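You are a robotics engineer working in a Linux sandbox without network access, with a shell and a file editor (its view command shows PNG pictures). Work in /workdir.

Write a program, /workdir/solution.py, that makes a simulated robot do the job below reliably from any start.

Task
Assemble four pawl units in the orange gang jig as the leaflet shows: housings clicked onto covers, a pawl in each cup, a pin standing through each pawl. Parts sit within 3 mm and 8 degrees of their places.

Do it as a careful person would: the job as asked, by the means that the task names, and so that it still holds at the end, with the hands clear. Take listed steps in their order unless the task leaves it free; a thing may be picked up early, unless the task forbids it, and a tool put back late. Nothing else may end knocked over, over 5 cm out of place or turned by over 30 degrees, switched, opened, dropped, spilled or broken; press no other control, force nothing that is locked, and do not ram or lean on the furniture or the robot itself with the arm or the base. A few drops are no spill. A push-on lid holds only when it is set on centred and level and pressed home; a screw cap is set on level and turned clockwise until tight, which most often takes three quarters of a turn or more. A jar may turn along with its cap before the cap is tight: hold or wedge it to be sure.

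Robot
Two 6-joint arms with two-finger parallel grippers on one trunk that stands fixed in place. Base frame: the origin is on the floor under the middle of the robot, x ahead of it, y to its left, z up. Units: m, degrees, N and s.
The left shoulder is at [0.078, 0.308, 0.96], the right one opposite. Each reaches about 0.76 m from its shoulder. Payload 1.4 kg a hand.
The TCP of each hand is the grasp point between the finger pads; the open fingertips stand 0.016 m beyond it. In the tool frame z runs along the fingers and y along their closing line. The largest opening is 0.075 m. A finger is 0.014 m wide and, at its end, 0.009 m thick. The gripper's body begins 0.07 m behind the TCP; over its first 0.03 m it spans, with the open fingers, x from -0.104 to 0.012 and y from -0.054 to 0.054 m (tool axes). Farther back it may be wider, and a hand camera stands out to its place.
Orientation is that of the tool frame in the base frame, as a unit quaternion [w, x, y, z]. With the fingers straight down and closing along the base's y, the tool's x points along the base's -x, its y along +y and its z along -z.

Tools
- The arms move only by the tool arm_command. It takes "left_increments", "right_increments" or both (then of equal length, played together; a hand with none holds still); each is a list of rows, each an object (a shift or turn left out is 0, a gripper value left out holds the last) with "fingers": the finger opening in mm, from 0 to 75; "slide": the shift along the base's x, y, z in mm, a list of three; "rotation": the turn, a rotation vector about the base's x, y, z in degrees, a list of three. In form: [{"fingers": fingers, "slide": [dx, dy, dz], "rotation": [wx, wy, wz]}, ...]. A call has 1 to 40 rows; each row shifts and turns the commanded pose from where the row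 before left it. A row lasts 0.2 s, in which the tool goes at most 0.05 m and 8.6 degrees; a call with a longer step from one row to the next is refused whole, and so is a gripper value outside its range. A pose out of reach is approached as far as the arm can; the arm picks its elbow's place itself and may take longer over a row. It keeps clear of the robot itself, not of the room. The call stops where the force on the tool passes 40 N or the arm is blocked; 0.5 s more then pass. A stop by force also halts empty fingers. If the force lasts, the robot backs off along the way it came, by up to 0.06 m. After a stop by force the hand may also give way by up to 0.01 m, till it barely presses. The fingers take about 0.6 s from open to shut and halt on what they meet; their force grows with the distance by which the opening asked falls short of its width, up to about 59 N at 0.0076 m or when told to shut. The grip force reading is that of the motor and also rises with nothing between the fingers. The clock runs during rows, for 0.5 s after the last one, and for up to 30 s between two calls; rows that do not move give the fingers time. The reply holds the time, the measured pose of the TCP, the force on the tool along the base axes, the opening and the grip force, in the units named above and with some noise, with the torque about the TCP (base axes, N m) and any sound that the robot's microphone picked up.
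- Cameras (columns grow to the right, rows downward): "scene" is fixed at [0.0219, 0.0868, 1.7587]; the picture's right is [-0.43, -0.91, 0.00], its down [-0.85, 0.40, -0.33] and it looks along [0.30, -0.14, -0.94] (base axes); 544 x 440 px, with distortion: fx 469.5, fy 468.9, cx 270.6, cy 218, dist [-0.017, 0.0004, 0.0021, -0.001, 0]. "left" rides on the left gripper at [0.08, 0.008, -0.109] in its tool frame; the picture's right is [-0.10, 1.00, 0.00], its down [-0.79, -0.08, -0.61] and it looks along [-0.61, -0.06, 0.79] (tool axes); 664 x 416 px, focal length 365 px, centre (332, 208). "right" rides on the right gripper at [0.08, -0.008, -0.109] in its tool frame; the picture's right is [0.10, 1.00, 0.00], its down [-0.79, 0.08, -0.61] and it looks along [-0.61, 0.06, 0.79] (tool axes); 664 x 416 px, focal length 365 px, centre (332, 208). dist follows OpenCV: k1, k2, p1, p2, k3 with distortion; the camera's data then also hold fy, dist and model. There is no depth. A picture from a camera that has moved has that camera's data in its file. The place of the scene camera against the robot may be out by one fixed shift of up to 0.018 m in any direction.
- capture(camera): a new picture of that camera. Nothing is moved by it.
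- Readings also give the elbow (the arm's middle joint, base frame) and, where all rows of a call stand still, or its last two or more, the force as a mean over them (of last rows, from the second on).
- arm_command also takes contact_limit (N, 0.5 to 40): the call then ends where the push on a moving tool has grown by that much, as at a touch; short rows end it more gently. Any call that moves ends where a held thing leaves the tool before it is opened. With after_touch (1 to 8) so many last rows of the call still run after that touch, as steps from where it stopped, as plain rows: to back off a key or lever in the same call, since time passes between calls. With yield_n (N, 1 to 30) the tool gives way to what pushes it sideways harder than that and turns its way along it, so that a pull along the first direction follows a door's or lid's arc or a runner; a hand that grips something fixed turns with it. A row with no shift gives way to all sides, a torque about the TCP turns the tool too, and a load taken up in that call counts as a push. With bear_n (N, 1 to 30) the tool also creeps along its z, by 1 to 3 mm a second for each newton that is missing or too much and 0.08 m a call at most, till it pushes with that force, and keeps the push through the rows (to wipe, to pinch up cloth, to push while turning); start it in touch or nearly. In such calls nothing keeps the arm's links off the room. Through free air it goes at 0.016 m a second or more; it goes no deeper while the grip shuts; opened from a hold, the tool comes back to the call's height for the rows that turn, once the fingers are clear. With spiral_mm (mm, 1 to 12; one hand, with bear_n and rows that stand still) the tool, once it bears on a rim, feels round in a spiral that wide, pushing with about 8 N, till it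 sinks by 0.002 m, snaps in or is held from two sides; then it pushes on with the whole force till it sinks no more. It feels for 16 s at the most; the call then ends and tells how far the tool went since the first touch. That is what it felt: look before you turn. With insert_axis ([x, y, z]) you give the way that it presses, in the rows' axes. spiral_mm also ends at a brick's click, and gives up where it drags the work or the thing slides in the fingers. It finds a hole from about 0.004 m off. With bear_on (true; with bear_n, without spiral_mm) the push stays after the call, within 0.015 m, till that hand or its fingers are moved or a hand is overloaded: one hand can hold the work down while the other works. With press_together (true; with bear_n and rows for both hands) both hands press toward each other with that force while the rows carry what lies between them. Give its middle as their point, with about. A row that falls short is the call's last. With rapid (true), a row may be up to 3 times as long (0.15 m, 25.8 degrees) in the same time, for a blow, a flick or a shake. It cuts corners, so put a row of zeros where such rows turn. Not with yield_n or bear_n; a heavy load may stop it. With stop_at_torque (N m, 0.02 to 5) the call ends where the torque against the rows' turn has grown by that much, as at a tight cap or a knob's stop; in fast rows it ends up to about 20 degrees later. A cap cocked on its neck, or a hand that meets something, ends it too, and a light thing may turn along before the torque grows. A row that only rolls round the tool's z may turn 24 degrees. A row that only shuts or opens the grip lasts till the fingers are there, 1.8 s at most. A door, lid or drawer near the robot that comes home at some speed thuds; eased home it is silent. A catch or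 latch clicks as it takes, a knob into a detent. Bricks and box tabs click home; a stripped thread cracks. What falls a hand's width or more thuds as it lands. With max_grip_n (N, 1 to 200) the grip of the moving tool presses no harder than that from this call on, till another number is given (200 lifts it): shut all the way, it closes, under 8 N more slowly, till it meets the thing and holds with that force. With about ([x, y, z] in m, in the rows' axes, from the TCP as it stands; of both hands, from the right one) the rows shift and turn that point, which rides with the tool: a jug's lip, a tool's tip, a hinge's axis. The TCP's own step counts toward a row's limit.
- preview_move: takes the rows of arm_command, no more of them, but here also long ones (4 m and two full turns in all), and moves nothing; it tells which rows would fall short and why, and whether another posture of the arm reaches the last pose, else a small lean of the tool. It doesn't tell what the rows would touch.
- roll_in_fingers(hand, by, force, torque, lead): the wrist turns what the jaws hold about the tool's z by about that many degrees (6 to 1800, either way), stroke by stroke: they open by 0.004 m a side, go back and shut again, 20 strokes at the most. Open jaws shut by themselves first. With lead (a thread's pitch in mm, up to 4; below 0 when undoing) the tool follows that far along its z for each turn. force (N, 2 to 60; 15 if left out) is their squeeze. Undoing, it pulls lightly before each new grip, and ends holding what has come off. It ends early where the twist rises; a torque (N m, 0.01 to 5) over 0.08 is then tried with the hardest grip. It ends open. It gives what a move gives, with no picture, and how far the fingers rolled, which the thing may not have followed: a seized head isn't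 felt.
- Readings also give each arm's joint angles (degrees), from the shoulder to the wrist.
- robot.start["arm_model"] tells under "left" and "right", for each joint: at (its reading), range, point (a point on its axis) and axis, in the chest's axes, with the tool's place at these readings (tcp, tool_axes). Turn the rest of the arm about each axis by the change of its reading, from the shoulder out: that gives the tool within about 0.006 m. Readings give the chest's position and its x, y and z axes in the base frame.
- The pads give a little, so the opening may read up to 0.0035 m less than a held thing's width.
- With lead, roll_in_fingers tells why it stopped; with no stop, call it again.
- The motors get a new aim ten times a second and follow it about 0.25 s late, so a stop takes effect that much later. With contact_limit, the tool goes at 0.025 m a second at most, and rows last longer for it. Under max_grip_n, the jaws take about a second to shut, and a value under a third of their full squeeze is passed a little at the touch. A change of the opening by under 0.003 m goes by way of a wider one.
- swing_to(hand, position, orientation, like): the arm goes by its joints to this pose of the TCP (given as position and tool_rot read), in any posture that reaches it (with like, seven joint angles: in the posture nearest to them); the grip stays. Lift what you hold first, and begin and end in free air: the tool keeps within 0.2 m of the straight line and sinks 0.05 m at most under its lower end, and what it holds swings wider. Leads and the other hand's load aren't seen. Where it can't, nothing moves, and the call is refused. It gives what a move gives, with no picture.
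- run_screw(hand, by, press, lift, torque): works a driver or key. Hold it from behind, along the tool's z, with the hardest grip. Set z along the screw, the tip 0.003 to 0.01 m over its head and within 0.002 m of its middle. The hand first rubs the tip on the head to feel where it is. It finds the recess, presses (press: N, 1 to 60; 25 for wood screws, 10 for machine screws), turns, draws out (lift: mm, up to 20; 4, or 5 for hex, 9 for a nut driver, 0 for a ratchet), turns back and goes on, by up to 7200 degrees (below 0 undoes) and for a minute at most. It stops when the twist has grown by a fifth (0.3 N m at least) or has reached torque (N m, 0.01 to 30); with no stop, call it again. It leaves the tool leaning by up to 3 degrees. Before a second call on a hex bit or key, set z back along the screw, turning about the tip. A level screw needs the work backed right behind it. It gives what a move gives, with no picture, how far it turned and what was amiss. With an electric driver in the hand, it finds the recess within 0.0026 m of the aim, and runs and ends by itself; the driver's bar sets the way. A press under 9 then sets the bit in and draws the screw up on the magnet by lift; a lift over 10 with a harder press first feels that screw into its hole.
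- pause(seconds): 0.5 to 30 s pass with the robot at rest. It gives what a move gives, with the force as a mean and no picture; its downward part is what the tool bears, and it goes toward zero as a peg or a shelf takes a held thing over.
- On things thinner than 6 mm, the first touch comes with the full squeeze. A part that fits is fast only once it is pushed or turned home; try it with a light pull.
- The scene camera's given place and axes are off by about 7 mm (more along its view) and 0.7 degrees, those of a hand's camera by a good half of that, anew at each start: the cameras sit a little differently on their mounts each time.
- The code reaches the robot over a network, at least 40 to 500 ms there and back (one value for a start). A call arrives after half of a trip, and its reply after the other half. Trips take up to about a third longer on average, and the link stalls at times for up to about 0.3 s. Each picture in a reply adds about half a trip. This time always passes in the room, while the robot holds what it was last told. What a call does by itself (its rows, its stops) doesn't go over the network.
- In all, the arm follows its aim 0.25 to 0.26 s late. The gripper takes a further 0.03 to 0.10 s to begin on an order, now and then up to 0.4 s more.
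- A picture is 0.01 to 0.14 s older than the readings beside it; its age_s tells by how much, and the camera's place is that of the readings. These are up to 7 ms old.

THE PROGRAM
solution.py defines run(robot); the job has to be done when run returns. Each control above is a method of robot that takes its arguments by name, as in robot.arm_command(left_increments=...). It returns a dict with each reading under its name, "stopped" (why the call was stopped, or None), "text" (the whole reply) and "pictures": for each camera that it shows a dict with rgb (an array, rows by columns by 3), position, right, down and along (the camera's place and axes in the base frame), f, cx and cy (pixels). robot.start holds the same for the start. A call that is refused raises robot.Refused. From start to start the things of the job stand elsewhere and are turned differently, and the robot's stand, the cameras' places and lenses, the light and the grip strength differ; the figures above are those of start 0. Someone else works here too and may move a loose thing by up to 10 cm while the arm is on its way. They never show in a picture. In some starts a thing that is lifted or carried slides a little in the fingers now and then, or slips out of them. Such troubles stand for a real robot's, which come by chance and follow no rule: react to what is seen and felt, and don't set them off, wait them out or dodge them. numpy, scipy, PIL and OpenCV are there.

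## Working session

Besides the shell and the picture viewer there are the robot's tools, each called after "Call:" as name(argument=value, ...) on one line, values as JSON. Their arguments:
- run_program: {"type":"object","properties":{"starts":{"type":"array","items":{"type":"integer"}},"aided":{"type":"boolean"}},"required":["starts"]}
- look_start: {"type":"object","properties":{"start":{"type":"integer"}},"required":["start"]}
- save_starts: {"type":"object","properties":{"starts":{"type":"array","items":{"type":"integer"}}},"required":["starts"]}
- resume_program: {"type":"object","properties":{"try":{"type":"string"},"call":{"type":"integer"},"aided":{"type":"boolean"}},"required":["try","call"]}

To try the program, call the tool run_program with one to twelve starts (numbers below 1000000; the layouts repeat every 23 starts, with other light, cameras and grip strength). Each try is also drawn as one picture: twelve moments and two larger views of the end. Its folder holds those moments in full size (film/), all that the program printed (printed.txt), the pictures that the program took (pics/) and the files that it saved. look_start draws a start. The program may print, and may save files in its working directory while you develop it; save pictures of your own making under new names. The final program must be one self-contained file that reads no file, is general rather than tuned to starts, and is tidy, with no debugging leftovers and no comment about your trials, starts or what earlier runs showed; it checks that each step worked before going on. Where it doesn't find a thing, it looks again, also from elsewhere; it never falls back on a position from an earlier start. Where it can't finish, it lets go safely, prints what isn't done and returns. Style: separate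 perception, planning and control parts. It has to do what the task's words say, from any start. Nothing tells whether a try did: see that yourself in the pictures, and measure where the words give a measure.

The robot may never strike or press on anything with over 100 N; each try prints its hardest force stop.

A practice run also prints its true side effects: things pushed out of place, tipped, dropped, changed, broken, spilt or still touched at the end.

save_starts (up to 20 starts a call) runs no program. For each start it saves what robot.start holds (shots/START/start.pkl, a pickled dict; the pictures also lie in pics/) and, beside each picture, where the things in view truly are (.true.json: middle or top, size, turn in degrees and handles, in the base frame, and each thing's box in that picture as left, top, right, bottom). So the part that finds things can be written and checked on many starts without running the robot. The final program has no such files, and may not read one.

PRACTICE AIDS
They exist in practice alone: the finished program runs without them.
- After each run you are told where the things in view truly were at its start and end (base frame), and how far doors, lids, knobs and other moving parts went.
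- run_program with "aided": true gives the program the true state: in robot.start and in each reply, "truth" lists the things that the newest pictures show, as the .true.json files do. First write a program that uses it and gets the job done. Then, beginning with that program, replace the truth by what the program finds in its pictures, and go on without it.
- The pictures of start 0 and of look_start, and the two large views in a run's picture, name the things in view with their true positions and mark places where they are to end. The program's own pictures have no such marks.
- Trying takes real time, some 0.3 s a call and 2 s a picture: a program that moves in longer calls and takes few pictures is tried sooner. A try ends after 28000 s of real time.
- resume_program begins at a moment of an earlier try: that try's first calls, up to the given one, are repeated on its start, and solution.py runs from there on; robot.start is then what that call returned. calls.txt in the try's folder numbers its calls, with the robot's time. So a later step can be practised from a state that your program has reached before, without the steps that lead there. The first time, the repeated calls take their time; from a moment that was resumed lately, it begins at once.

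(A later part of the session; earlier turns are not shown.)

```bash
cd /workdir && cat src/d_track.py src/e_scene.py
```

```text
# ============================================================================
# Perception
# ============================================================================

# Weights of red, green and blue; the least of their sums falls off toward the outside of each kind of edge.
CUES = {"white": [(0.1, 0.45, 0.45)], "orange": [(1, 0, 0)], "blue": [(0, 0, 1)], "dark": [(-0.2, -0.4, -0.4)],
        "grey": [(0.5, 0, -1), (-1, 0, 0.5)], "on orange": [(-1, 0, 0)], "any": [(0.33, 0.33, 0.33)],
        "neutral": [(1, 0, -1), (-1, 0, 1)], "pale": [(1, 0, 0), (0, 0, 1)],
        "finger": [(1, -0.7, -0.7), (-0.6, 0, 0.2)]}


class Values:
    """Estimated numbers."""

    def __init__(self, values):
        self.values = np.array(values, float)
        self.size = self.values.size

    def nudge(self, change):
        self.values = self.values + change.reshape(self.values.shape)


class Placed:
    """Something with an estimated pose."""

    size = 6

    def __init__(self, frame):
        self.pose = frame

    def nudge(self, change):
        self.pose = self.pose @ from_twist(change)


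class Body(Placed):
    """A thing of known shape. While a hand carries it, its pose is given in that camera's axes.

    A `loose` one may be moved by others, a `buried` one is out of sight, and `misses` counts the
    latest pictures in a row that should have shown it and did not.
    """

    buried, misses = False, 0

    def __init__(self, kind, frame, carrier=None):
        super().__init__(frame)
        self.kind, self.shape, self.carrier, self.loose = kind, shape_of(kind), carrier, kind in PARTS

    @property
    def small(self):
        return self.shape.radius < 20

    @property
    def least_share(self):
        """How much of its outline a picture must bear out to show it; a pin's shank is often too faint."""
        return 0.4 if self.loose and self.kind != "pin" else 0.24

    @property
    def middle(self):
        return apply(self.pose, self.shape.middle)


class Belief:
    """One joint Gaussian over the errors of all that is estimated."""

    def __init__(self):
        self.nodes, self.cov = [], np.zeros((0, 0))

    def span(self, *nodes):
        starts = dict(zip(self.nodes, np.cumsum([0] + [node.size for node in self.nodes])))
        return np.concatenate([starts[node] + np.arange(node.size) for node in nodes])

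    def of(self, *nodes):
        span = self.span(*nodes)
        return self.cov[np.ix_(span, span)]

    def tie(self, node, noise, parents=()):
        """Makes a node's error the sum of noise and of its parents' errors, each through a matrix."""
        if node not in self.nodes:
            self.nodes.append(node)
            self.cov = np.pad(self.cov, (0, node.size))
        rows, own = np.zeros((node.size, len(self.cov))), self.span(node)
        for parent, matrix in parents:
            rows[:, self.span(parent)] += matrix
        cross = rows @ self.cov
        self.cov[own], self.cov[:, own] = cross, cross.T
        self.cov[np.ix_(own, own)] = cross @ rows.T + noise

    def loosen(self, node, noise):
        self.tie(node, noise, [(node, np.eye(node.size))])

    def fade(self, node, kept, deviations):
        """Forgets all but a share of what is known of each of a node's values."""
        node.values = node.values * kept.reshape(node.values.shape)
        self.tie(node, np.diag(np.square(deviations) * (1 - kept ** 2)), [(node, np.diag(kept))])

    def drop(self, node):
        own = self.span(node)
        self.cov = np.delete(np.delete(self.cov, own, 0), own, 1)
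        self.nodes.remove(node)

    def update(self, nodes, information, pull):
        """Takes in a measurement of some nodes, given in information form."""
        span = self.span(*nodes)
        gain = self.cov[:, span] @ np.linalg.inv(np.eye(len(span)) + information @ self.of(*nodes))
        self.cov = self.cov - gain @ information @ self.cov[span]
        self.cov = (self.cov + self.cov.T) / 2
        nudge_all(self.nodes, gain @ pull)

    def measure(self, nodes, rows, residuals, deviations):
        weighted = np.transpose(rows) / np.square(deviations)
        self.update(nodes, weighted @ rows, weighted @ residuals)


def nudge_all(nodes, change):
    for node, part in zip(nodes, np.split(change, np.cumsum([node.size for node in nodes]))):
        node.nudge(part)


def camera_pose(picture):
    return pose(1000 * np.asarray(picture["position"], float),
                orthogonal(np.c_[picture["right"], picture["down"], picture["along"]]))


def tool_pose(reply, side):
    return pose(1000 * np.asarray(reply[side + "_position"], float),
                Rotation.from_quat(np.roll(reply[side + "_tool_rot"], -1)).as_matrix())


def joint_angles(reply, side):
    return np.delete(reply[side + "_joint angles"], 2) * DEG


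class Rig:
    """Where a hand and its camera truly are, given what the motors read.

    Each link is off its motor by an offset, a sag under load, a share of the gear's play and a
    remainder that wanders as the arm moves. Every picture refines these, and also the `bloom`:
    by how many pixels this camera shows each kind of edge too far out and, last, by how many
    millimetres the fingers are wider open than they read.
    """

    PLAY = 0.145 * DEG
    WANDER = np.array([0.08, 0.1, 0.1, 0.15, 0.15, 0.15]) * DEG

    def __init__(self, belief, start, side):
        self.belief, self.side, self.chain = belief, side, Chain(start, side)
        self.outward = np.sign(self.chain.points[0, 1])
        self.mount = inv(tool_pose(start, side)) @ camera_pose(start["pictures"][side])
        self.hand = Body("hand", inv(self.mount), side)
        self.errors = Values([np.zeros(6), np.zeros(6), (1, 0, 0, 0, 0.7, 0.7), np.zeros(6)])
        self.table, self.bloom = Values([740.0]), Values(np.zeros(len(CUES) + 1))
        self.angles, self.play = joint_angles(start, side), np.zeros(6)
        self.joints = self.chain.fitted(tool_pose(start, side), self.angles)
        self.held, self.grasp, self.sureness = None, None, 0.0
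        deviations = np.r_[np.full(6, 2 * DEG), np.full(6, 0.3 * DEG), np.full(6, 0.3), self.WANDER]
        belief.tie(self.errors, np.diag(deviations ** 2))
        belief.tie(self.table, np.diag([12.0 ** 2]))
        belief.tie(self.bloom, 0.35 ** 2 * np.eye(self.bloom.size))
        lever = adjoint(self.mount)
        belief.tie(self.hand, lever @ spread(4.5, 0.4) @ lever.T)
        self.open_to(1000 * start[side + "_width"])

    def open_to(self, width):
        self.width, self.hand.shape = width, shape_of("hand").opened(width)

    def read(self, reply):
        self.angles = joint_angles(reply, self.side)
        self.follow(tool_pose(reply, self.side))
        self.open_to(1000 * reply[self.side + "_width"])

    def follow(self, read_tool):
        joints = self.chain.fitted(read_tool, self.angles)
        travel = np.abs(joints - self.joints) / DEG
        self.joints, self.play = joints, self.play_at(joints)
        self.unsettle(np.exp(-travel / 3 - np.linalg.norm(travel) / 40))

    def unsettle(self, kept):
        """Forgets all but a share of what is known of the wandering remainder."""
        self.belief.fade(self.errors, np.r_[np.ones(18), np.broadcast_to(kept, 6)], np.tile(self.WANDER, 4))

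    def play_at(self, joints):
        return np.clip(self.play - (joints - self.joints), -self.PLAY, self.PLAY)

    def causes(self, joints):
        return np.array([np.ones(6), self.chain.loads(joints), self.play_at(joints), np.ones(6)])

    def links(self, joints):
        return joints + (self.errors.values * self.causes(joints)).sum(0)

    def tool(self, joints=None):
        return raised(self.chain.forward(self.links(self.joints if joints is None else joints)),
                      -self.table.values[0])

    def camera(self):
        return self.tool() @ inv(self.hand.pose)

    def camera_parents(self):
        """How the camera's pose hangs on what is estimated."""
        links = self.links(self.joints)
        points, axes = self.chain.screws(links)
        to_camera = adjoint(self.hand.pose @ inv(self.chain.forward(links)))
        by_link = to_camera @ np.c_[np.cross(points, axes), axes].T
        return [(self.errors, np.hstack([by_link * cause for cause in self.causes(self.joints)])),
                (self.table, -to_camera[:, 2:3]), (self.hand, -adjoint(self.hand.pose))]

    def rough_postures(self, tools):
        """What the motors would read with the hand at many poses, to within a degree."""
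        return self.chain.inverse(raised(tools, self.table.values[0])) + self.joints - self.links(self.joints)

    def rough_tools(self, postures):
        return raised(self.chain.forward(postures - self.joints + self.links(self.joints)), -self.table.values[0])

    def within_limits(self, tools):
        """Poses near the given ones that keep the joints off their limits; not a number beyond the arm's length."""
        low, high = self.chain.limits
        return self.rough_tools(np.clip(self.rough_postures(tools), low + 2.5 * DEG, high - 2.5 * DEG))

    def posture(self, tool):
        """What the motors will read once the hand has gone from here to this pose."""
        links, joints = self.chain.posture(raised(tool, self.table.values[0])), self.joints
        for _ in range(12):
            joints = joints + links - self.links(joints)
        return joints


def sample(image, pixels):
    pixels = np.asarray(pixels, np.float32)
    return cv2.remap(image, pixels[..., 0], pixels[..., 1], cv2.INTER_LINEAR, borderMode=cv2.BORDER_REPLICATE)


def ramp(values, low, high):
    return np.clip((values - low) / (high - low), 0, 1)


def surroundings(image):
    """An image with its small dark spots filled in."""
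    return cv2.morphologyEx(image, cv2.MORPH_CLOSE, np.ones((55, 55), np.uint8))


class View(Placed):
    """One picture of a hand's camera, with that camera's estimated pose."""

    def __init__(self, picture, rig):
        super().__init__(rig.camera())
        self.rig, self.rgb = rig, np.asarray(picture["rgb"], np.float32)
        self.focal = float(picture["f"])
        self.centre = np.array([picture["cx"], picture["cy"]], float) - 0.5
        self.limit = np.array([self.rgb.shape[1] - 1, 0.76 * self.rgb.shape[0]])
        self.clear = np.ones(self.rgb.shape[:2], bool)
        self.images, self.scores = {}, {}

    def pixels(self, points):
        """Projects points that are given in the camera's axes."""
        return points[..., :2] / np.maximum(points[..., 2:], 1) * self.focal + self.centre

    def project(self, points):
        return self.pixels(apply(inv(self.pose), points))

    def inside(self, pixels, margin=0):
        """Whether pixels lie in the part of the picture that the palm leaves free."""
        return np.all((pixels >= margin) & (pixels <= self.limit - margin), axis=-1)

    def shows(self, pixels):
        column, row = np.moveaxis(np.clip(pixels, 0, self.limit).astype(int), -1, 0)
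        return self.inside(pixels, 2) & self.clear[row, column]

    def to_camera(self, body):
        return body.pose if body.carrier else inv(self.pose) @ body.pose

    def mask_out(self, bodies):
        """Notes which pixels the hand and its load cover."""
        covered = np.zeros(self.rgb.shape[:2], np.uint8)
        for body in bodies:
            for corners in body.shape.lumps():
                outline = np.clip(self.pixels(apply(body.pose, corners)), -3000, 3000)
                cv2.fillConvexPoly(covered, cv2.convexHull(np.round(outline).astype(np.int32)), 1)
        self.clear = cv2.dilate(covered, np.ones((9, 9), np.uint8)) == 0

    def cue(self, name, blur=0):
        """A grey picture in which the named material is brighter than what lies around it."""
        if (name, blur) not in self.images:
            self.images[name, blur] = cv2.GaussianBlur(self.cue(name), (0, 0), blur) if blur \
                else np.min([self.rgb @ weights for weights in np.float32(CUES[name])], axis=0)
        return self.images[name, blur]

    def material(self, name):
        """A picture that steps up by about one where the named material begins."""
        if (name, "material") not in self.images:
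            colours = cv2.GaussianBlur(self.rgb, (0, 0), 0.7) + 4
            red, green, blue = np.moveaxis(colours, -1, 0)
            if name == "orange":
                image = ramp(red / green, 1.25, 1.5) * ramp(red, 35, 60)
            elif name == "white":
                image = np.log(np.maximum(colours.min(-1), 50))
            elif name == "blue":
                table = (green > 1.2 * red) & (blue > 0.95 * green) & (blue < 1.4 * green) & (green > 40)
                cast = np.median((blue / green)[table]) if table.any() else 1.15
                image = ramp(blue / green / cast, 1.08, 1.22) * ramp(blue, 45, 70)
            else:
                tint = np.clip(np.maximum(blue - 0.75 * red, red - 1.2 * blue), 0, 120)
                teal = np.log(green / red)
                teal -= np.median(teal[~self.clear])
                table = surroundings(teal)
                image = np.maximum(ramp(tint / (surroundings(tint) + 1), 0.36, 0.22),
                                   ramp(table, 0.08, 0.14) * ramp(teal / np.maximum(table, 0.1), 0.45, 0.25))
                image *= ramp(red / blue, 1.9, 1.6) * ramp(blue, 150, 115)
            self.images[name, "material"] = image.astype(np.float32)
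        return self.images[name, "material"]


def first_met(view, points, bodies, beyond=False):
    """The number of the first body on the sight line to each point (in the camera's axes), or past it; else -1."""
    rays, met = unit(points), np.full(len(points), -1)
    far = np.linalg.norm(points, axis=1) + 500 * beyond
    for number, body in enumerate(bodies):
        frame = view.to_camera(body)
        middle, back = apply(frame, body.shape.middle), inv(frame)
        near = np.nonzero(middle @ middle - (rays @ middle) ** 2 < body.shape.radius ** 2)[0]
        if len(near):
            distances = body.shape.meets(back[:3, 3], rays[near] @ back[:3, :3].T, far[near])
            met[near[distances < far[near]]], far[near] = number, distances
    return met


class Edges:
    """The edge samples of one body that a view shows, about one to three pixels."""

    def __init__(self, view, body, others):
        self.view, self.body = view, body
        shape, frame = body.shape, view.to_camera(body)
        back = frame[:3, :3].T
        points, first, second = apply(frame, shape.points), shape.first @ back, shape.second @ back
        facing_first, facing_second = (first * points).sum(1) < 0, (second * points).sum(1) < 0
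        across = np.cross(unit(points), shape.tangents @ back)
        extent = np.linalg.norm(across, axis=1) * shape.length * view.focal / np.maximum(points[:, 2], 1)
        usable = np.where(shape.rim, facing_second, facing_first != facing_second)
        usable &= (points[:, 2] > 15) & view.inside(view.pixels(points), 4)
        index = np.nonzero(usable)[0]
< truncated lines 341-472 >
...s] * 3, np.ones(bloom.size)] ** 2) / 16
        return link, edges.rows, offsets + edges.rows @ link @ self.state, weights, slop, slide and typical > 2

    def _solve(self, measurements, reach):
        """Robust least squares; `slop` keeps any one outline from counting as exact."""
        for scale in reach * np.array([0.6, 0.4, 0.3, 0.25]):
            self.information, self.pull = np.zeros_like(self.prior), np.zeros(len(self.prior))
            for link, rows, offsets, weights, slop, slid in measurements:
                misfit = (offsets - rows @ link @ self.state) / scale * (not slid)
                weighted = rows.T * (weights / (1 + misfit ** 2) ** 2 / max(0.5, reach / 4) ** 2)
                soft = link.T @ np.linalg.inv(np.eye(len(link)) + weighted @ rows @ slop * (100 if slid else 1))
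                self.information += soft @ weighted @ rows @ link
                self.pull += soft @ weighted @ offsets
            self.state = self.prior @ np.linalg.solve(np.eye(len(self.state)) + self.information @ self.prior,
                                                      self.pull)

    def commit(self):
        self.belief.update(self.nodes, self.information, self.pull)


class Scene:
    """All that is known of the table and of the two hands."""

    def __init__(self, start):
        self.belief, self.bodies, self.views = Belief(), [], []
        self.rigs = {side: Rig(self.belief, start, side) for side in SIDES}

    def all(self, *kinds):
        return [body for body in self.bodies if body.kind in kinds]

    def one(self, kind):
        return next(iter(self.all(kind)), None)

    def standing(self):
        return [body for body in self.bodies if not body.carrier]

    def others(self, view, body):
        """The bodies that may hide this one in a view, or show behind it."""
        carried = (view.rig.hand, view.rig.held) if body.carrier else ()
        return [other for other in (*carried, *self.standing()) if other not in (body, None) and other.kind != "leaflet"]

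    def put(self, body, frame, noise, parents=()):
        """Gives a body a new pose, whose error hangs on those of the parents."""
        body.pose = frame
        self.belief.tie(body, noise, parents)
        if body not in self.bodies:
            self.bodies.append(body)

    def put_on(self, body, support, relative, noise):
        self.put(body, support.pose @ relative, noise, [(support, adjoint(inv(relative)))])

    def put_seen(self, body, frame, view, noise):
        """Enters a body at the height of `frame` on the sight line from a view."""
        to_world = np.kron(np.eye(2), frame[:3, :3])
        ray = frame[:3, 3] - view.pose[:3, 3]
        level = np.diag([1.0, 1, 1, 0, 0, 1])
        level[:3, 2] -= ray / ray[2]
        self.put(body, frame, to_world.T @ noise @ to_world,
                 [(view, to_world.T @ level @ to_world @ adjoint(inv(frame) @ view.pose))])

    def forget(self, body):
        self.bodies.remove(body)
        self.belief.drop(body)

    def bench(self):
        """The near right and far left corner of the bench; a cautious guess while the rack is unknown."""
        rack = self.one("rack")
        return np.add(BENCH, rack.pose[:2, 3]) if rack else np.array([(300, -450), (900, 450)])

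    def grab(self, rig, body, grasp):
        """Moves a body into the hand, whose pads have centred it and squared it up."""
        frame, pinch = inv(rig.camera()) @ body.pose @ grasp.pose @ inv(grasp.settled), grasp.pinch
        parents = [(node, -adjoint(inv(frame)) @ matrix) for node, matrix in rig.camera_parents()]
        self.put(body, frame, np.zeros((6, 6)), [(body, np.eye(6)), *parents])
        body.carrier, rig.held, rig.grasp, rig.sureness = rig.side, body, grasp, 1.0
        self.stir(rig, (0.3, 2, 0.2), (2, 1.5, 2.5))
        self.belief.loosen(body, spread(0, (0, 0, 4 * (body.kind == "pawl"))))
        in_hand = inv(rig.hand.pose) @ body.pose
        closing = in_hand[1, :3]
        square = np.array([AHEAD, LEFT] if abs(closing[2]) > 0.7 else [UP])
        rows = np.vstack([np.r_[closing, np.cross(pinch, closing)], np.c_[0 * square, np.cross(square, closing)]])
        self.belief.measure([body, rig.hand], np.c_[rows, -rows @ adjoint(inv(in_hand))],
                            -np.r_[apply(in_hand, pinch)[1], square @ closing], [0.2] + [0.8 * DEG] * len(square))

    def stir(self, rig, shift, angle):
        """Allows that the held body has moved by so much, in the tool's axes, about where it is pinched."""
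        body = rig.held
        lever = adjoint(pose(rig.grasp.pinch, (inv(body.pose) @ rig.hand.pose)[:3, :3]))
        self.belief.loosen(body, lever @ spread(shift, angle) @ lever.T)

    def let_go(self, rig, shift, angle):
        """Leaves the held body where the hand has it, give or take so much."""
        body, rig.held = rig.held, None
        parents = [(node, adjoint(inv(body.pose)) @ matrix) for node, matrix in rig.camera_parents()]
        self.put(body, rig.camera() @ body.pose, spread(shift, angle), [(body, np.eye(6)), *parents])
        body.carrier = None

    def observe(self, side, picture):
        """Takes a picture in: first the fingers or what they hold, then all that stands in view."""
        rig = self.rigs[side]
        rig.follow(camera_pose(picture) @ inv(rig.mount))
        view = View(picture, rig)
        self.belief.tie(view, spread(0.1, 0.02), rig.camera_parents())
        self.views.append(view)
        if len(self.views) > 16:
            self.belief.drop(self.views.pop(0))
        if rig.held:
            self.track_load(view)
        else:
            self.track_hand(view)
        view.mask_out([body for body in (rig.hand, rig.held) if body])
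        self.track(view, [body for body in self.standing() if worth_tracking(view, body)])
        return view

    def track(self, view, bodies):
        """Fits bodies to a view, leaving out those that the picture doesn't bear out."""
        while bodies:
            fit = Fit(self, [view], bodies)
            view.scores.update({body: (fit.shares[body], fit.lengths[body]) for body in bodies})
            kept = [body for body in bodies if fit.shares[body] > body.least_share]
            if not any(fit.lengths[body] for body in bodies if body not in kept):
                fit.commit()
                break
            bodies = kept
        for body, (share, length) in view.scores.items():
            if length > (50 if body.small else 130):
                body.misses = body.misses + 1 if share < body.least_share else 0

    def track_hand(self, view):
        """Fits the fingers; while their place is open to doubt, from several starting points."""
        rig, hand = view.rig, view.rig.hand
        self.belief.fade(rig.bloom, np.r_[np.ones(len(CUES)), 0], 0.6)
        doubt = np.sqrt(np.diag(self.belief.of(hand))[:2])
        shifts = grid((-1, 0, 1), (-1, 0, 1)) * doubt if doubt.min() > 1 else np.zeros((1, 2))
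        fit = max((Fit(self, [view], [hand], np.r_[np.zeros(6), shift]) for shift in shifts),
                  key=lambda fit: fit.shares[hand])
        view.scores[hand] = fit.shares[hand], fit.lengths[hand]
        if fit.shares[hand] > 0.62:
            fit.commit()

    def track_load(self, view):
        """Fits what the hand holds; where that fits badly, tries whether it has slid or turned in the fingers.

        Only a pin's tip shows how it has swung, so that is tried whenever the tip should show.
        """
        rig, body = view.rig, view.rig.held
        start, cov, pinch = body.pose, self.belief.cov.copy(), pose(rig.grasp.pinch)
        closing = (inv(start) @ rig.hand.pose)[:3, 1]

        def tried(shift, spin=0, swing=0):
            body.pose, self.belief.cov = start, cov.copy()
            self.stir(rig, (shift, shift / 8, shift), (shift, 4 * shift, shift))
            body.pose = start @ pinch @ pose(rotation=rot(swing * DEG * closing) @ turn(UP, spin * DEG)) @ inv(pinch)
            self.belief.loosen(body, spread(0, (0, 0, 5 * shift * (body.kind == "pawl"))))
            fit = Fit(self, [view], [body])
            return fit.shares[body] - shift / 20 - abs(swing) / 300, fit, body.pose, self.belief.cov

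        lowest = body.shape.points[Edges(view, body, self.others(view, body)).index, 2].min(initial=np.inf)
        trials = [tried(0)]
        if body.kind == "pin":
            trials += [tried(0.8, 0, swing) for swing in range(-18, 19, 6) if lowest < 3]
        else:
            if trials[0][0] < 0.9 * rig.sureness:
                trials.append(tried(0.7))
            if max(trial[0] for trial in trials) < max(0.75 * rig.sureness, 0.45):
                spins = range(-45, 46, 15) if body.kind == "pawl" else [0]
                trials += [tried(1.5, spin, swing) for spin, swing in grid(spins, (-16, 0, 16))]
        length = trials[0][1].lengths[body]
        _, fit, frame, best_cov = max(trials, key=lambda trial: (trial[0] - 0.3) * min(trial[1].lengths[body], length))
        view.scores[body] = fit.shares[body], fit.lengths[body]
        body.pose, self.belief.cov = start, cov
        if fit.shares[body] > 0.45:
            body.pose, self.belief.cov = frame, best_cov
            fit.commit()
            rig.sureness = (rig.sureness + fit.shares[body]) / 2

    def adopt(self, views, guesses, least_share, least_length):
        """Enters the best of some guesses (kind, pose, noise) at one new body, if the views bear it out."""
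        def tried(kind, frame, noise):
            body = Body(kind, frame)
            self.put_seen(body, frame, views[-1], noise)
            return body, Fit(self, views, [body])

        merits = []
        for guess in guesses:
            body, fit = tried(*guess)
            good = fit.shares[body] > least_share and fit.lengths[body] > least_length
            merits.append(good * fit.shares[body] * fit.lengths[body] ** 0.25)
            self.forget(body)
        if max(merits, default=0) == 0:
            return None
        body, fit = tried(*guesses[np.argmax(merits)])
        fit.commit()
        views[-1].scores[body] = fit.shares[body], fit.lengths[body]
        return body


def worth_tracking(view, body):
    middle = apply(inv(view.pose), body.middle)
    reach = 260 if body.small else 520
    return body.kind != "leaflet" and not body.buried and 20 < middle[2] and np.linalg.norm(middle) < reach + body.shape.radius \
        and view.inside(view.pixels(middle), -body.shape.radius * view.focal / middle[2])


def outline_field(views, material, height, cell):
    """The directions in which a material begins, on a level plane, and the plane's points."""
    xs, ys = np.arange(130, 860, cell), np.arange(-680, 680, cell)
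    points = np.stack([*np.meshgrid(xs, ys, indexing="ij"), np.full((len(xs), len(ys)), height)], -1)
    total, count = 0, 0
    for view in views:
        pixels = view.project(points)
        seen = view.shows(pixels) & (np.linalg.norm(points - view.pose[:3, 3], axis=-1) < 640)
        level = sample(view.material(material), pixels)
        slope = np.stack([ndimage.gaussian_filter(level, 1.2, order=order) for order in ((1, 0), (0, 1))], -1)
        total = total + slope / (np.linalg.norm(slope, axis=-1, keepdims=True) + 0.04) * seen[..., None]
        count = count + seen
    return (total / np.maximum(count, 1)[..., None]).astype(np.float32), points


def find_outlines(views, kind, material, height, cell, yaws, least):
    """Yields places where the pictures show a shape's outline, best first, each as its likeliest poses."""
    field, points = outline_field(views, material, height, cell)
    shape = shape_of(kind)
    rim = shape.rim & (shape.cues == material) & (np.abs(shape.points[:, 2] - height) < 7)
    half = int(np.linalg.norm(shape.points[rim, :2], axis=1).max() / cell) + 2
    padded, scores = np.pad(field, ((half, half), (half, half), (0, 0))), []
    for rotation in turn(UP, yaws * DEG):
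        stencil = np.zeros((2 * half + 1, 2 * half + 1, 2), np.float32)
        cells = np.round(shape.points[rim] @ rotation[:2].T / cell).astype(int) + half
        np.add.at(stencil, tuple(cells.T), -shape.first[rim] @ rotation[:2].T * shape.length[rim, None])
        scores.append(cv2.matchTemplate(padded, stencil, cv2.TM_CCORR) / shape.length[rim].sum())
    scores = np.array(scores)
    for _ in range(6):
        if scores.max() < least:
            return
        place = np.unravel_index(scores.argmax(), scores.shape)[1:]
        near = np.linalg.norm(points - points[place], axis=-1) < 45
        local, frames = scores[:, near], []
        for _ in range(2):
            k, cell_index = np.unravel_index(local.argmax(), local.shape)
            frames.append(flat_pose(*points[near][cell_index, :2], 0, yaws[k]))
            local[np.abs((yaws - yaws[k] + 180) % 360 - 180) < 25] = -1
        scores[:, near] = -1
        yield frames


def is_taken(scene, point, margin):
    """Whether a point on the table lies near the middle of a known shell, or under a fixture."""
    return any(np.linalg.norm((body.middle - point)[:2]) < 45 for body in scene.all("cover", "housing")
               if not body.carrier) or \
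        any(body.shape.distance(apply(inv(body.pose), point)) < margin
            for body in scene.all("jig", "strip", "rack", "leaflet"))


def discover(scene, view):
    """Looks in one view for the fixtures, covers and housings that are still unknown."""
    def on_table(shift, angle):
        return spread((shift, shift, 0.2), (0.15, 0.15, angle))

    if not scene.one("jig"):
        for frames in find_outlines([view], "jig", "orange", PLATE, 6, np.arange(-45, 45, 5), 0.4):
            guesses = [("jig", frames[0] @ flat_pose(0, 0, 0, yaw), on_table(6, 3)) for yaw in (0, 90, 180, 270)]
            if scene.adopt([view], guesses, 0.6, 900):
                break
    if not (scene.one("strip") and scene.one("rack")):
        for frames in find_outlines([view], "strip", "blue", 7, 3, np.arange(-90, 90, 4), 0.55):
            if not is_taken(scene, frames[0][:3, 3], 30):
                scene.adopt([view], [(kind, frames[0], on_table(4, 3)) for kind in ("strip", "rack")
                                     if not scene.one(kind)], 0.6, 200)
    if len(scene.all("cover", "housing")) < 2 * len(STATIONS):
        for like, height, least in (("cover", 17, 0.55), ("housing", 9, 0.3)):
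            for frames in find_outlines([view], like, "white", height, 2.5, np.arange(-180, 180, 10), least):
                if not is_taken(scene, frames[0][:3, 3], 15):
                    scene.adopt([view], [(kind, frame, on_table(4, 6))
                                         for kind in ("cover", "housing") for frame in frames], 0.65, 130)


def discover_leaflet(scene, views):
    for frames in find_outlines(views, "leaflet", "white", 1, 5, np.arange(-30, 31, 3), 0.35):
        if frames[0][0, 3] > 450:
            scene.put(Body("leaflet", frames[0]), frames[0], spread(5, 2))
            return
```

```bash
cd /workdir && sed -n 335,475p src/d_track.py; cat src/f_small.py
```

```text
        facing_first, facing_second = (first * points).sum(1) < 0, (second * points).sum(1) < 0
        across = np.cross(unit(points), shape.tangents @ back)
        extent = np.linalg.norm(across, axis=1) * shape.length * view.focal / np.maximum(points[:, 2], 1)
        usable = np.where(shape.rim, facing_second, facing_first != facing_second)
        usable &= (points[:, 2] > 15) & view.inside(view.pixels(points), 4)
        index = np.nonzero(usable)[0]
        index = index[np.diff(np.r_[0, np.cumsum(extent[index])] // (1.5 if body.small else 3)) > 0]
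        points, rim, across = points[index], shape.rim[index, None], unit(across[index])
        flank = np.where(rim, shape.first[index] * (1, 1, 0) @ back, first[index] + second[index])
        across *= np.sign((across * flank).sum(1))[:, None]
        lift = 1.3 * shape.voxel
        outer = points + lift * np.where(rim, unit(flank) / 2 + second[index], across)
        keep = first_met(view, outer - lift / 2 * unit(points), [body]) < 0
        keep[keep] = first_met(view, outer[keep] - 1.5 * unit(points[keep]), others) < 0
        if shape.shade:
            beside, outline = points + np.maximum(1.5 * lift, 0.004 * points[:, 2:]) * across, keep & ~rim[:, 0]
            unlike = np.array([other.shape.shade != shape.shade for other in (body, *others)] + [True])
            keep[outline] = unlike[first_met(view, beside[outline], (body, *others), beyond=True)]
        if keep.any() and not body.carrier:
            keep[keep] = view.shows(view.pixels(points[keep]))
        self.index, self.across = index[keep], across[keep] @ back.T
        self.extent = np.maximum(extent[self.index], 1.5 if body.small else 3)
        self.cues = shape.cues[self.index]
        self.project()

    def project(self):
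        """Projects the samples anew; `rows` gives their shift in pixels per twist of the body and bloom."""
        view, shape, frame = self.view, self.body.shape, self.view.to_camera(self.body)
        rotation = frame[:3, :3]
        local = shape.points[self.index]
        points = apply(frame, local)
        self.pixels, self.depth = view.pixels(points), points[:, 2]
        along = view.pixels(points + 0.1 * shape.tangents[self.index] @ rotation.T) - self.pixels
        outward = view.pixels(points + 0.1 * self.across @ rotation.T) - self.pixels
        normals = unit(along[:, ::-1] * (1, -1))
        self.normals = normals * np.where((normals * outward).sum(1) < 0, -1, 1)[:, None]
        scaled = self.normals * view.focal / points[:, 2:]
        by_point = np.c_[scaled, -(scaled * points[:, :2]).sum(1) / self.depth] @ rotation
        self.rows = np.c_[by_point, np.cross(local, by_point), self.cues[:, None] == np.array(list(CUES)),
                          (self.cues == "finger") * np.sign(local[:, 1]) * by_point[:, 1] / 2]
        self.pixels += (self.rows[:, 6:] @ view.rig.bloom.values)[:, None] * self.normals

    def greys(self, pixels, blur=0):
        """Each sample's cue at a row of pixels."""
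        greys = np.zeros(pixels.shape[:2], np.float32)
        for cue in set(self.cues):
            greys[self.cues == cue] = sample(self.view.cue(cue, blur), pixels[self.cues == cue])
        return greys

    def slide(self, deviation):
        """Offsets along the normals after the one shift of the whole outline that suits the picture best."""
        steps = np.linspace(-3, 3, 2 * int(min(2 * deviation, 16)) + 1) * deviation
        shifts = grid(steps, steps)
        gain = np.median(self.depth) / self.depth
        blur = 1 if deviation < 10 else 2
        pixels = self.pixels[:, None] + gain[:, None, None] * shifts
        inner, outer = (self.greys(pixels + k * blur * self.normals[:, None], blur) for k in (-1.5, 1.5))
        step = np.clip(8 * (inner - outer) / (np.abs(inner) + np.abs(outer) + 50), -1, 1)
        step[self.cues == "any"] = np.abs(step[self.cues == "any"]) / 2
        merit = self.extent @ step / self.extent.sum() - 0.012 * (shifts ** 2).sum(1) / deviation ** 2
        return gain * (self.normals @ shifts[merit.argmax()]), np.full(len(gain), ramp(merit.max(), 0.1, 0.5))

    def search(self, reach):
        """Offset in pixels along the normal, and strength, of the likeliest edge at each sample."""
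        reach = np.broadcast_to(reach, len(self.index))[:, None]
        half = int(2 * reach.max()) + 6
        offsets = np.arange(-half, half + 1) * 0.5
        line = self.pixels[:, None] + offsets[:, None] * self.normals[:, None]
        sideways = (self.normals[:, ::-1] * (1, -1) * np.minimum(self.extent / 3, 1.5)[:, None])[:, None]
        profile = sum(self.greys(line + k * sideways) for k in (-1, 0, 1)) / 3
        slope = -2 * ndimage.gaussian_filter1d(profile, 1.2, axis=1, order=1)
        slope[self.cues == "any"] = np.abs(slope[self.cues == "any"])
        contrast = slope / (np.abs(ndimage.gaussian_filter1d(profile, 3, axis=1)) + 25)
        peak = (slope >= np.roll(slope, 1, 1)) & (slope > np.roll(slope, -1, 1)) & (np.abs(offsets) <= reach)
        merit = (peak & self.view.inside(line, 1)) * np.sqrt(np.clip(contrast, 0, 0.4)) \
            * np.exp(-(offsets / reach) ** 2)
        rows, best = np.arange(len(line)), np.clip(merit.argmax(1), 1, 2 * half - 1)
        before, at, after = (slope[rows, best + k] for k in (-1, 0, 1))
        fine = np.clip((before - after) / np.minimum(before - 2 * at + after, -1e-6) / 2, -1, 1)
        return offsets[best] + fine / 2, ramp(contrast[rows, best], 0.025, 0.095) * (merit[rows, best] > 0)

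    def agreement(self):
        """The length of edge, in pixels, that the picture bears out, and the length that it should."""
        offsets, strength = self.search(2.0)
        return np.array([np.minimum(1, 2 * strength) * np.exp(-(offsets / 1.2) ** 2) @ self.extent,
                         self.extent.sum()])


class Fit:
    """Trial poses for views and bodies, under which the bodies' edges lie on the pictures'.

    `shares` tells for each body how much of its visible edge was found, `lengths` how long that edge is.
    """

    REACHES = (9, 7, 5, 3.5, 2.5, 2, 2)

    def __init__(self, scene, views, bodies, first_guess=()):
        self.belief = scene.belief
        self.nodes = [*views, *bodies, *dict.fromkeys(view.rig.bloom for view in views)]
        self.prior = self.belief.of(*self.nodes)
        self.state = np.r_[first_guess, np.zeros(len(self.prior) - len(first_guess))]
        self.information, self.pull = np.zeros_like(self.prior), np.zeros(len(self.prior))
        saved, edges = [dict(vars(node)) for node in self.nodes], []
        nudge_all(self.nodes, self.state)
        for step, reach in enumerate(self.REACHES):
            if step in (0, 3):
                edges = [Edges(view, body, scene.others(view, body)) for view in views for body in bodies]
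                edges = [edge for edge in edges if len(edge.index) >= 6]
            self._solve([self._measure(edge, reach, slide=step == 0) for edge in edges], reach)
            self._restore(saved)
            nudge_all(self.nodes, self.state)
            for edge in edges:
                edge.project()
        totals = {body: sum((e.agreement() for e in edges if e.body is body), np.zeros(2)) for body in bodies}
        self.lengths = {body: length for body, (_, length) in totals.items()}
        self.shares = {body: found / max(length, 1) for body, (found, length) in totals.items()}
        self.poses = {body: body.pose for body in bodies}
        self._restore(saved)

    def _restore(self, saved):
        for node, fields in zip(self.nodes, saved):
            vars(node).update(fields)

    def _measure(self, edges, reach, slide):
        starts = dict(zip(self.nodes, np.cumsum([0] + [node.size for node in self.nodes])))
        bloom = edges.view.rig.bloom
        link = np.zeros((6 + bloom.size, len(self.state)))
        link[:6, starts[edges.body] + np.arange(6)] = np.eye(6)
        link[6:, starts[bloom] + np.arange(bloom.size)] = np.eye(bloom.size)
        if not edges.body.carrier:
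            link[:6, starts[edges.view] + np.arange(6)] = -adjoint(inv(edges.view.to_camera(edges.body)))
        deviations = np.sqrt(np.abs((edges.rows @ (link @ self.prior @ link.T) * edges.rows).sum(1)))
        typical = np.percentile(deviations, 70)
        offsets, strength = edges.slide(min(typical, 20)) if slide and typical > 2 \
            else edges.search(np.clip(3 * deviations, 2.5, max(reach, 2.5)))
        weights = strength * edges.extent / 3 / max(1.0, edges.extent.sum() / 600) ** 0.5
        pixel = np.median(edges.depth) / edges.view.focal
        slop = np.diag(np.r_[[pixel] * 3, [pixel / edges.body.shape.radius] * 3, np.ones(bloom.size)] ** 2) / 16
        return link, edges.rows, offsets + edges.rows @ link @ self.state, weights, slop, slide and typical > 2

    def _solve(self, measurements, reach):


def dark_spots(scene, views, centre, reach):
    """Points around `centre` that look dark in every view that shows them, likeliest first."""
    points = np.stack(np.meshgrid(*(centre[k] + np.arange(-reach, reach, 2.0) for k in (0, 1)),
                                  centre[2] + np.arange(-6, 11, 4), indexing="ij"), -1)
    points = points.reshape(len(points), -1, 3)
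    votes, count = 0, 0
    for view in views:
        pixels = view.project(points)
        seen = view.shows(pixels)
        votes = votes + seen * np.log(sample(cv2.GaussianBlur(view.material("grey"), (0, 0), 5), pixels) + 0.05)
        count = count + seen
    darkness = np.exp(votes / np.maximum(count, 1)) * (count >= 2)
    points, darkness = points[darkness > 0.45], darkness[darkness > 0.45]
    for body in scene.standing():
        local = apply(inv(body.pose), points)
        if body.kind in ("strip", "rack"):
            darkness[np.hypot(local[:, 0] - BOLT[0], np.abs(local[:, 1]) - BOLT[1]) < 5] = 0
        else:
            distances = body.shape.distance(local)
            darkness *= (distances > (5 if body.kind == "pawl" else 1)) * np.where(distances < 12, 0.6, 1)
    while darkness.any():
        spot = points[darkness.argmax()]
        darkness[np.linalg.norm(points - spot, axis=1) < 9] = 0
        yield spot


def tangent_planes(view, spot):
    """Outward normals of the planes through the camera that touch the dark blob at a spot."""
    centre, radius = view.project(spot), 14 * view.focal / apply(inv(view.pose), spot)[2]
    rows, columns = np.indices(view.clear.shape)
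    near = np.hypot(columns - centre[0], rows - centre[1]) < radius
    labels = ndimage.label(near & view.clear & (view.material("grey") > 0.5))[0]
    label = view.shows(centre) and labels[int(centre[1]), int(centre[0])]
    if not label:
        return np.zeros((0, 3))
    blob, directions = np.argwhere(labels == label)[:, ::-1], circle(0, 0, 1)
    touches = blob[(blob @ directions.T).argmax(0)] + 0.5 * directions
    normals = np.c_[directions, -((touches - view.centre) * directions).sum(1) / view.focal]
    return unit(normals[view.shows(touches + 2 * directions)]) @ view.pose[:3, :3].T


@functools.cache
def all_rotations():
    heights = np.linspace(1, -1, 330)
    leans = turn(UP, 2.39996 * np.arange(330)) @ turn(LEFT, np.arccos(heights))
    return (leans[:, None] @ turn(UP, np.arange(0, 360, 10) * DEG)).reshape(-1, 3, 3)


def pawl_poses(views, spot, count=7):
    """The distinct poses of a pawl whose silhouettes best fill the dark blobs at a spot."""
    planes = [tangent_planes(view, spot) for view in views]
    if sum(len(normals) > 10 for normals in planes) < 2:
        return []
    normals = np.vstack(planes)
    levels = np.concatenate([own @ (view.pose[:3, 3] - spot) for own, view in zip(planes, views)])
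    rotations, corners = all_rotations(), shape_of("pawl").corners
    corners = corners[ConvexHull(corners).vertices]
    gaps = levels - functools.reduce(np.maximum, (rotations @ corner @ normals.T for corner in corners))
    rows, weights = np.c_[normals, np.ones(len(normals))], np.ones_like(gaps)
    for _ in range(3):
        normal_matrix = (weights @ (rows[:, :, None] * rows[:, None]).reshape(-1, 16)).reshape(-1, 4, 4)
        shifts = np.linalg.solve(normal_matrix + np.diag([0.01, 0.01, 0.01, 5]), ((weights * gaps) @ rows)[..., None])
        weights = 1 / (1 + (gaps - shifts[..., 0] @ rows.T) ** 2 / 0.5)
    merit, frames = weights.mean(1), []
    while len(frames) < count and merit.max() > 0.55:
        best = merit.argmax()
        frames.append(pose(spot + shifts[best, :3, 0], rotations[best]))
        merit[(rotations * rotations[best]).sum((1, 2)) > 1 + 2 * np.cos(30 * DEG)] = 0
    return frames


def discover_pawls(scene, views, centre, reach):
    """Enters the unknown pawls that some close views show around a point."""
    if len(views) < 2:
        return []
    found = []
    for spot in itertools.islice(dark_spots(scene, views, centre, reach), 14):
        if len(scene.all("pawl")) >= len(STATIONS) or any(np.linalg.norm(p.middle - spot) < 11 for p in found):
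            continue
        rough = scene.adopt(views, [("pawl", frame, spread(1, 7)) for frame in pawl_poses(views, spot)], 0.45, 100)
        if rough:
            scene.forget(rough)
            pawl = scene.adopt(views, [("pawl", rough.pose @ flat_pose(0, 0, 0, spin), spread(0.8, 7))
                                       for spin in (0, 120, 240)], 0.7, 100)
            if pawl and any(np.linalg.norm(p.middle - pawl.middle) < 6 for p in scene.all("pawl") if p is not pawl):
                scene.forget(pawl)
            elif pawl:
                settle_flat(scene, pawl)
                found.append(pawl)
    return found


def discover_pins(scene, views):
    """Enters the unknown pins that some close views show standing in the rack."""
    for frame in scene.one("rack").pose @ pose(grid([0], SLOTS, [RACK_FLOOR])):
        if views and all(apart(pin.pose, frame)[0] > 10 for pin in scene.all("pin")):
            scene.adopt(views, [("pin", frame, spread(0.4, (1.5, 1.5, 0)))], 0.3, 40)


def dropped_poses(kind, frame, seat):
    """Groups of guesses, likelier first, at how a part has come to rest that was let go at `frame` over its seat."""
    relative = inv(seat) @ frame
    x, y, yaw = *relative[:2, 3], yaw_of(relative)
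    leans = [turn(UP, way * DEG) @ turn(LEFT, lean * DEG) @ turn(UP, (yaw - way) * DEG)
             for way, lean in grid(range(0, 360, 30), (16, 33))]
    if kind == "pawl":
        corners = shape_of(kind).corners
        groups = [[flat_pose(x / 2, y / 2, 0, yaw + spin) for spin in (0, -14, 14)],
                  [flat_pose(0, 0, 0, yaw + spin) for spin in range(0, 360, 20)]
                  + [pose(-2 * lean[:, 2] * (1, 1, 0) - (corners @ lean[2]).min() * UP, lean) for lean in leans]]
    elif kind == "pin":
        floor = SEATS["pawl"] - SEATS["pin"]
        groups = [[np.eye(4), flat_pose(x, y, floor)], [pose(floor * UP - 6 * lean[:, 2] * (1, 1, 0), lean) for lean in leans]]
    else:
        groups = [[relative, np.eye(4)], [flat_pose(x, y, z, yaw + spin) for z, spin in grid((0, 6, 12, 20), (-12, 0, 12))]]
    return [seat @ np.array(group) for group in groups]


def settle_flat(scene, body):
    """Takes a body that looks nearly level to be level, and one that is nearly on the table to be on it."""
    if tilt_of(body.pose) < 9:
        up = body.pose[2, :3]
        scene.belief.measure([body], np.eye(6)[3:5], np.cross(UP, up)[:2], np.full(2, DEG))
        if abs(body.pose[2, 3]) < 2:
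            scene.belief.measure([body], np.r_[up, 0, 0, 0][None], -body.pose[2:3, 3], [0.15])
```

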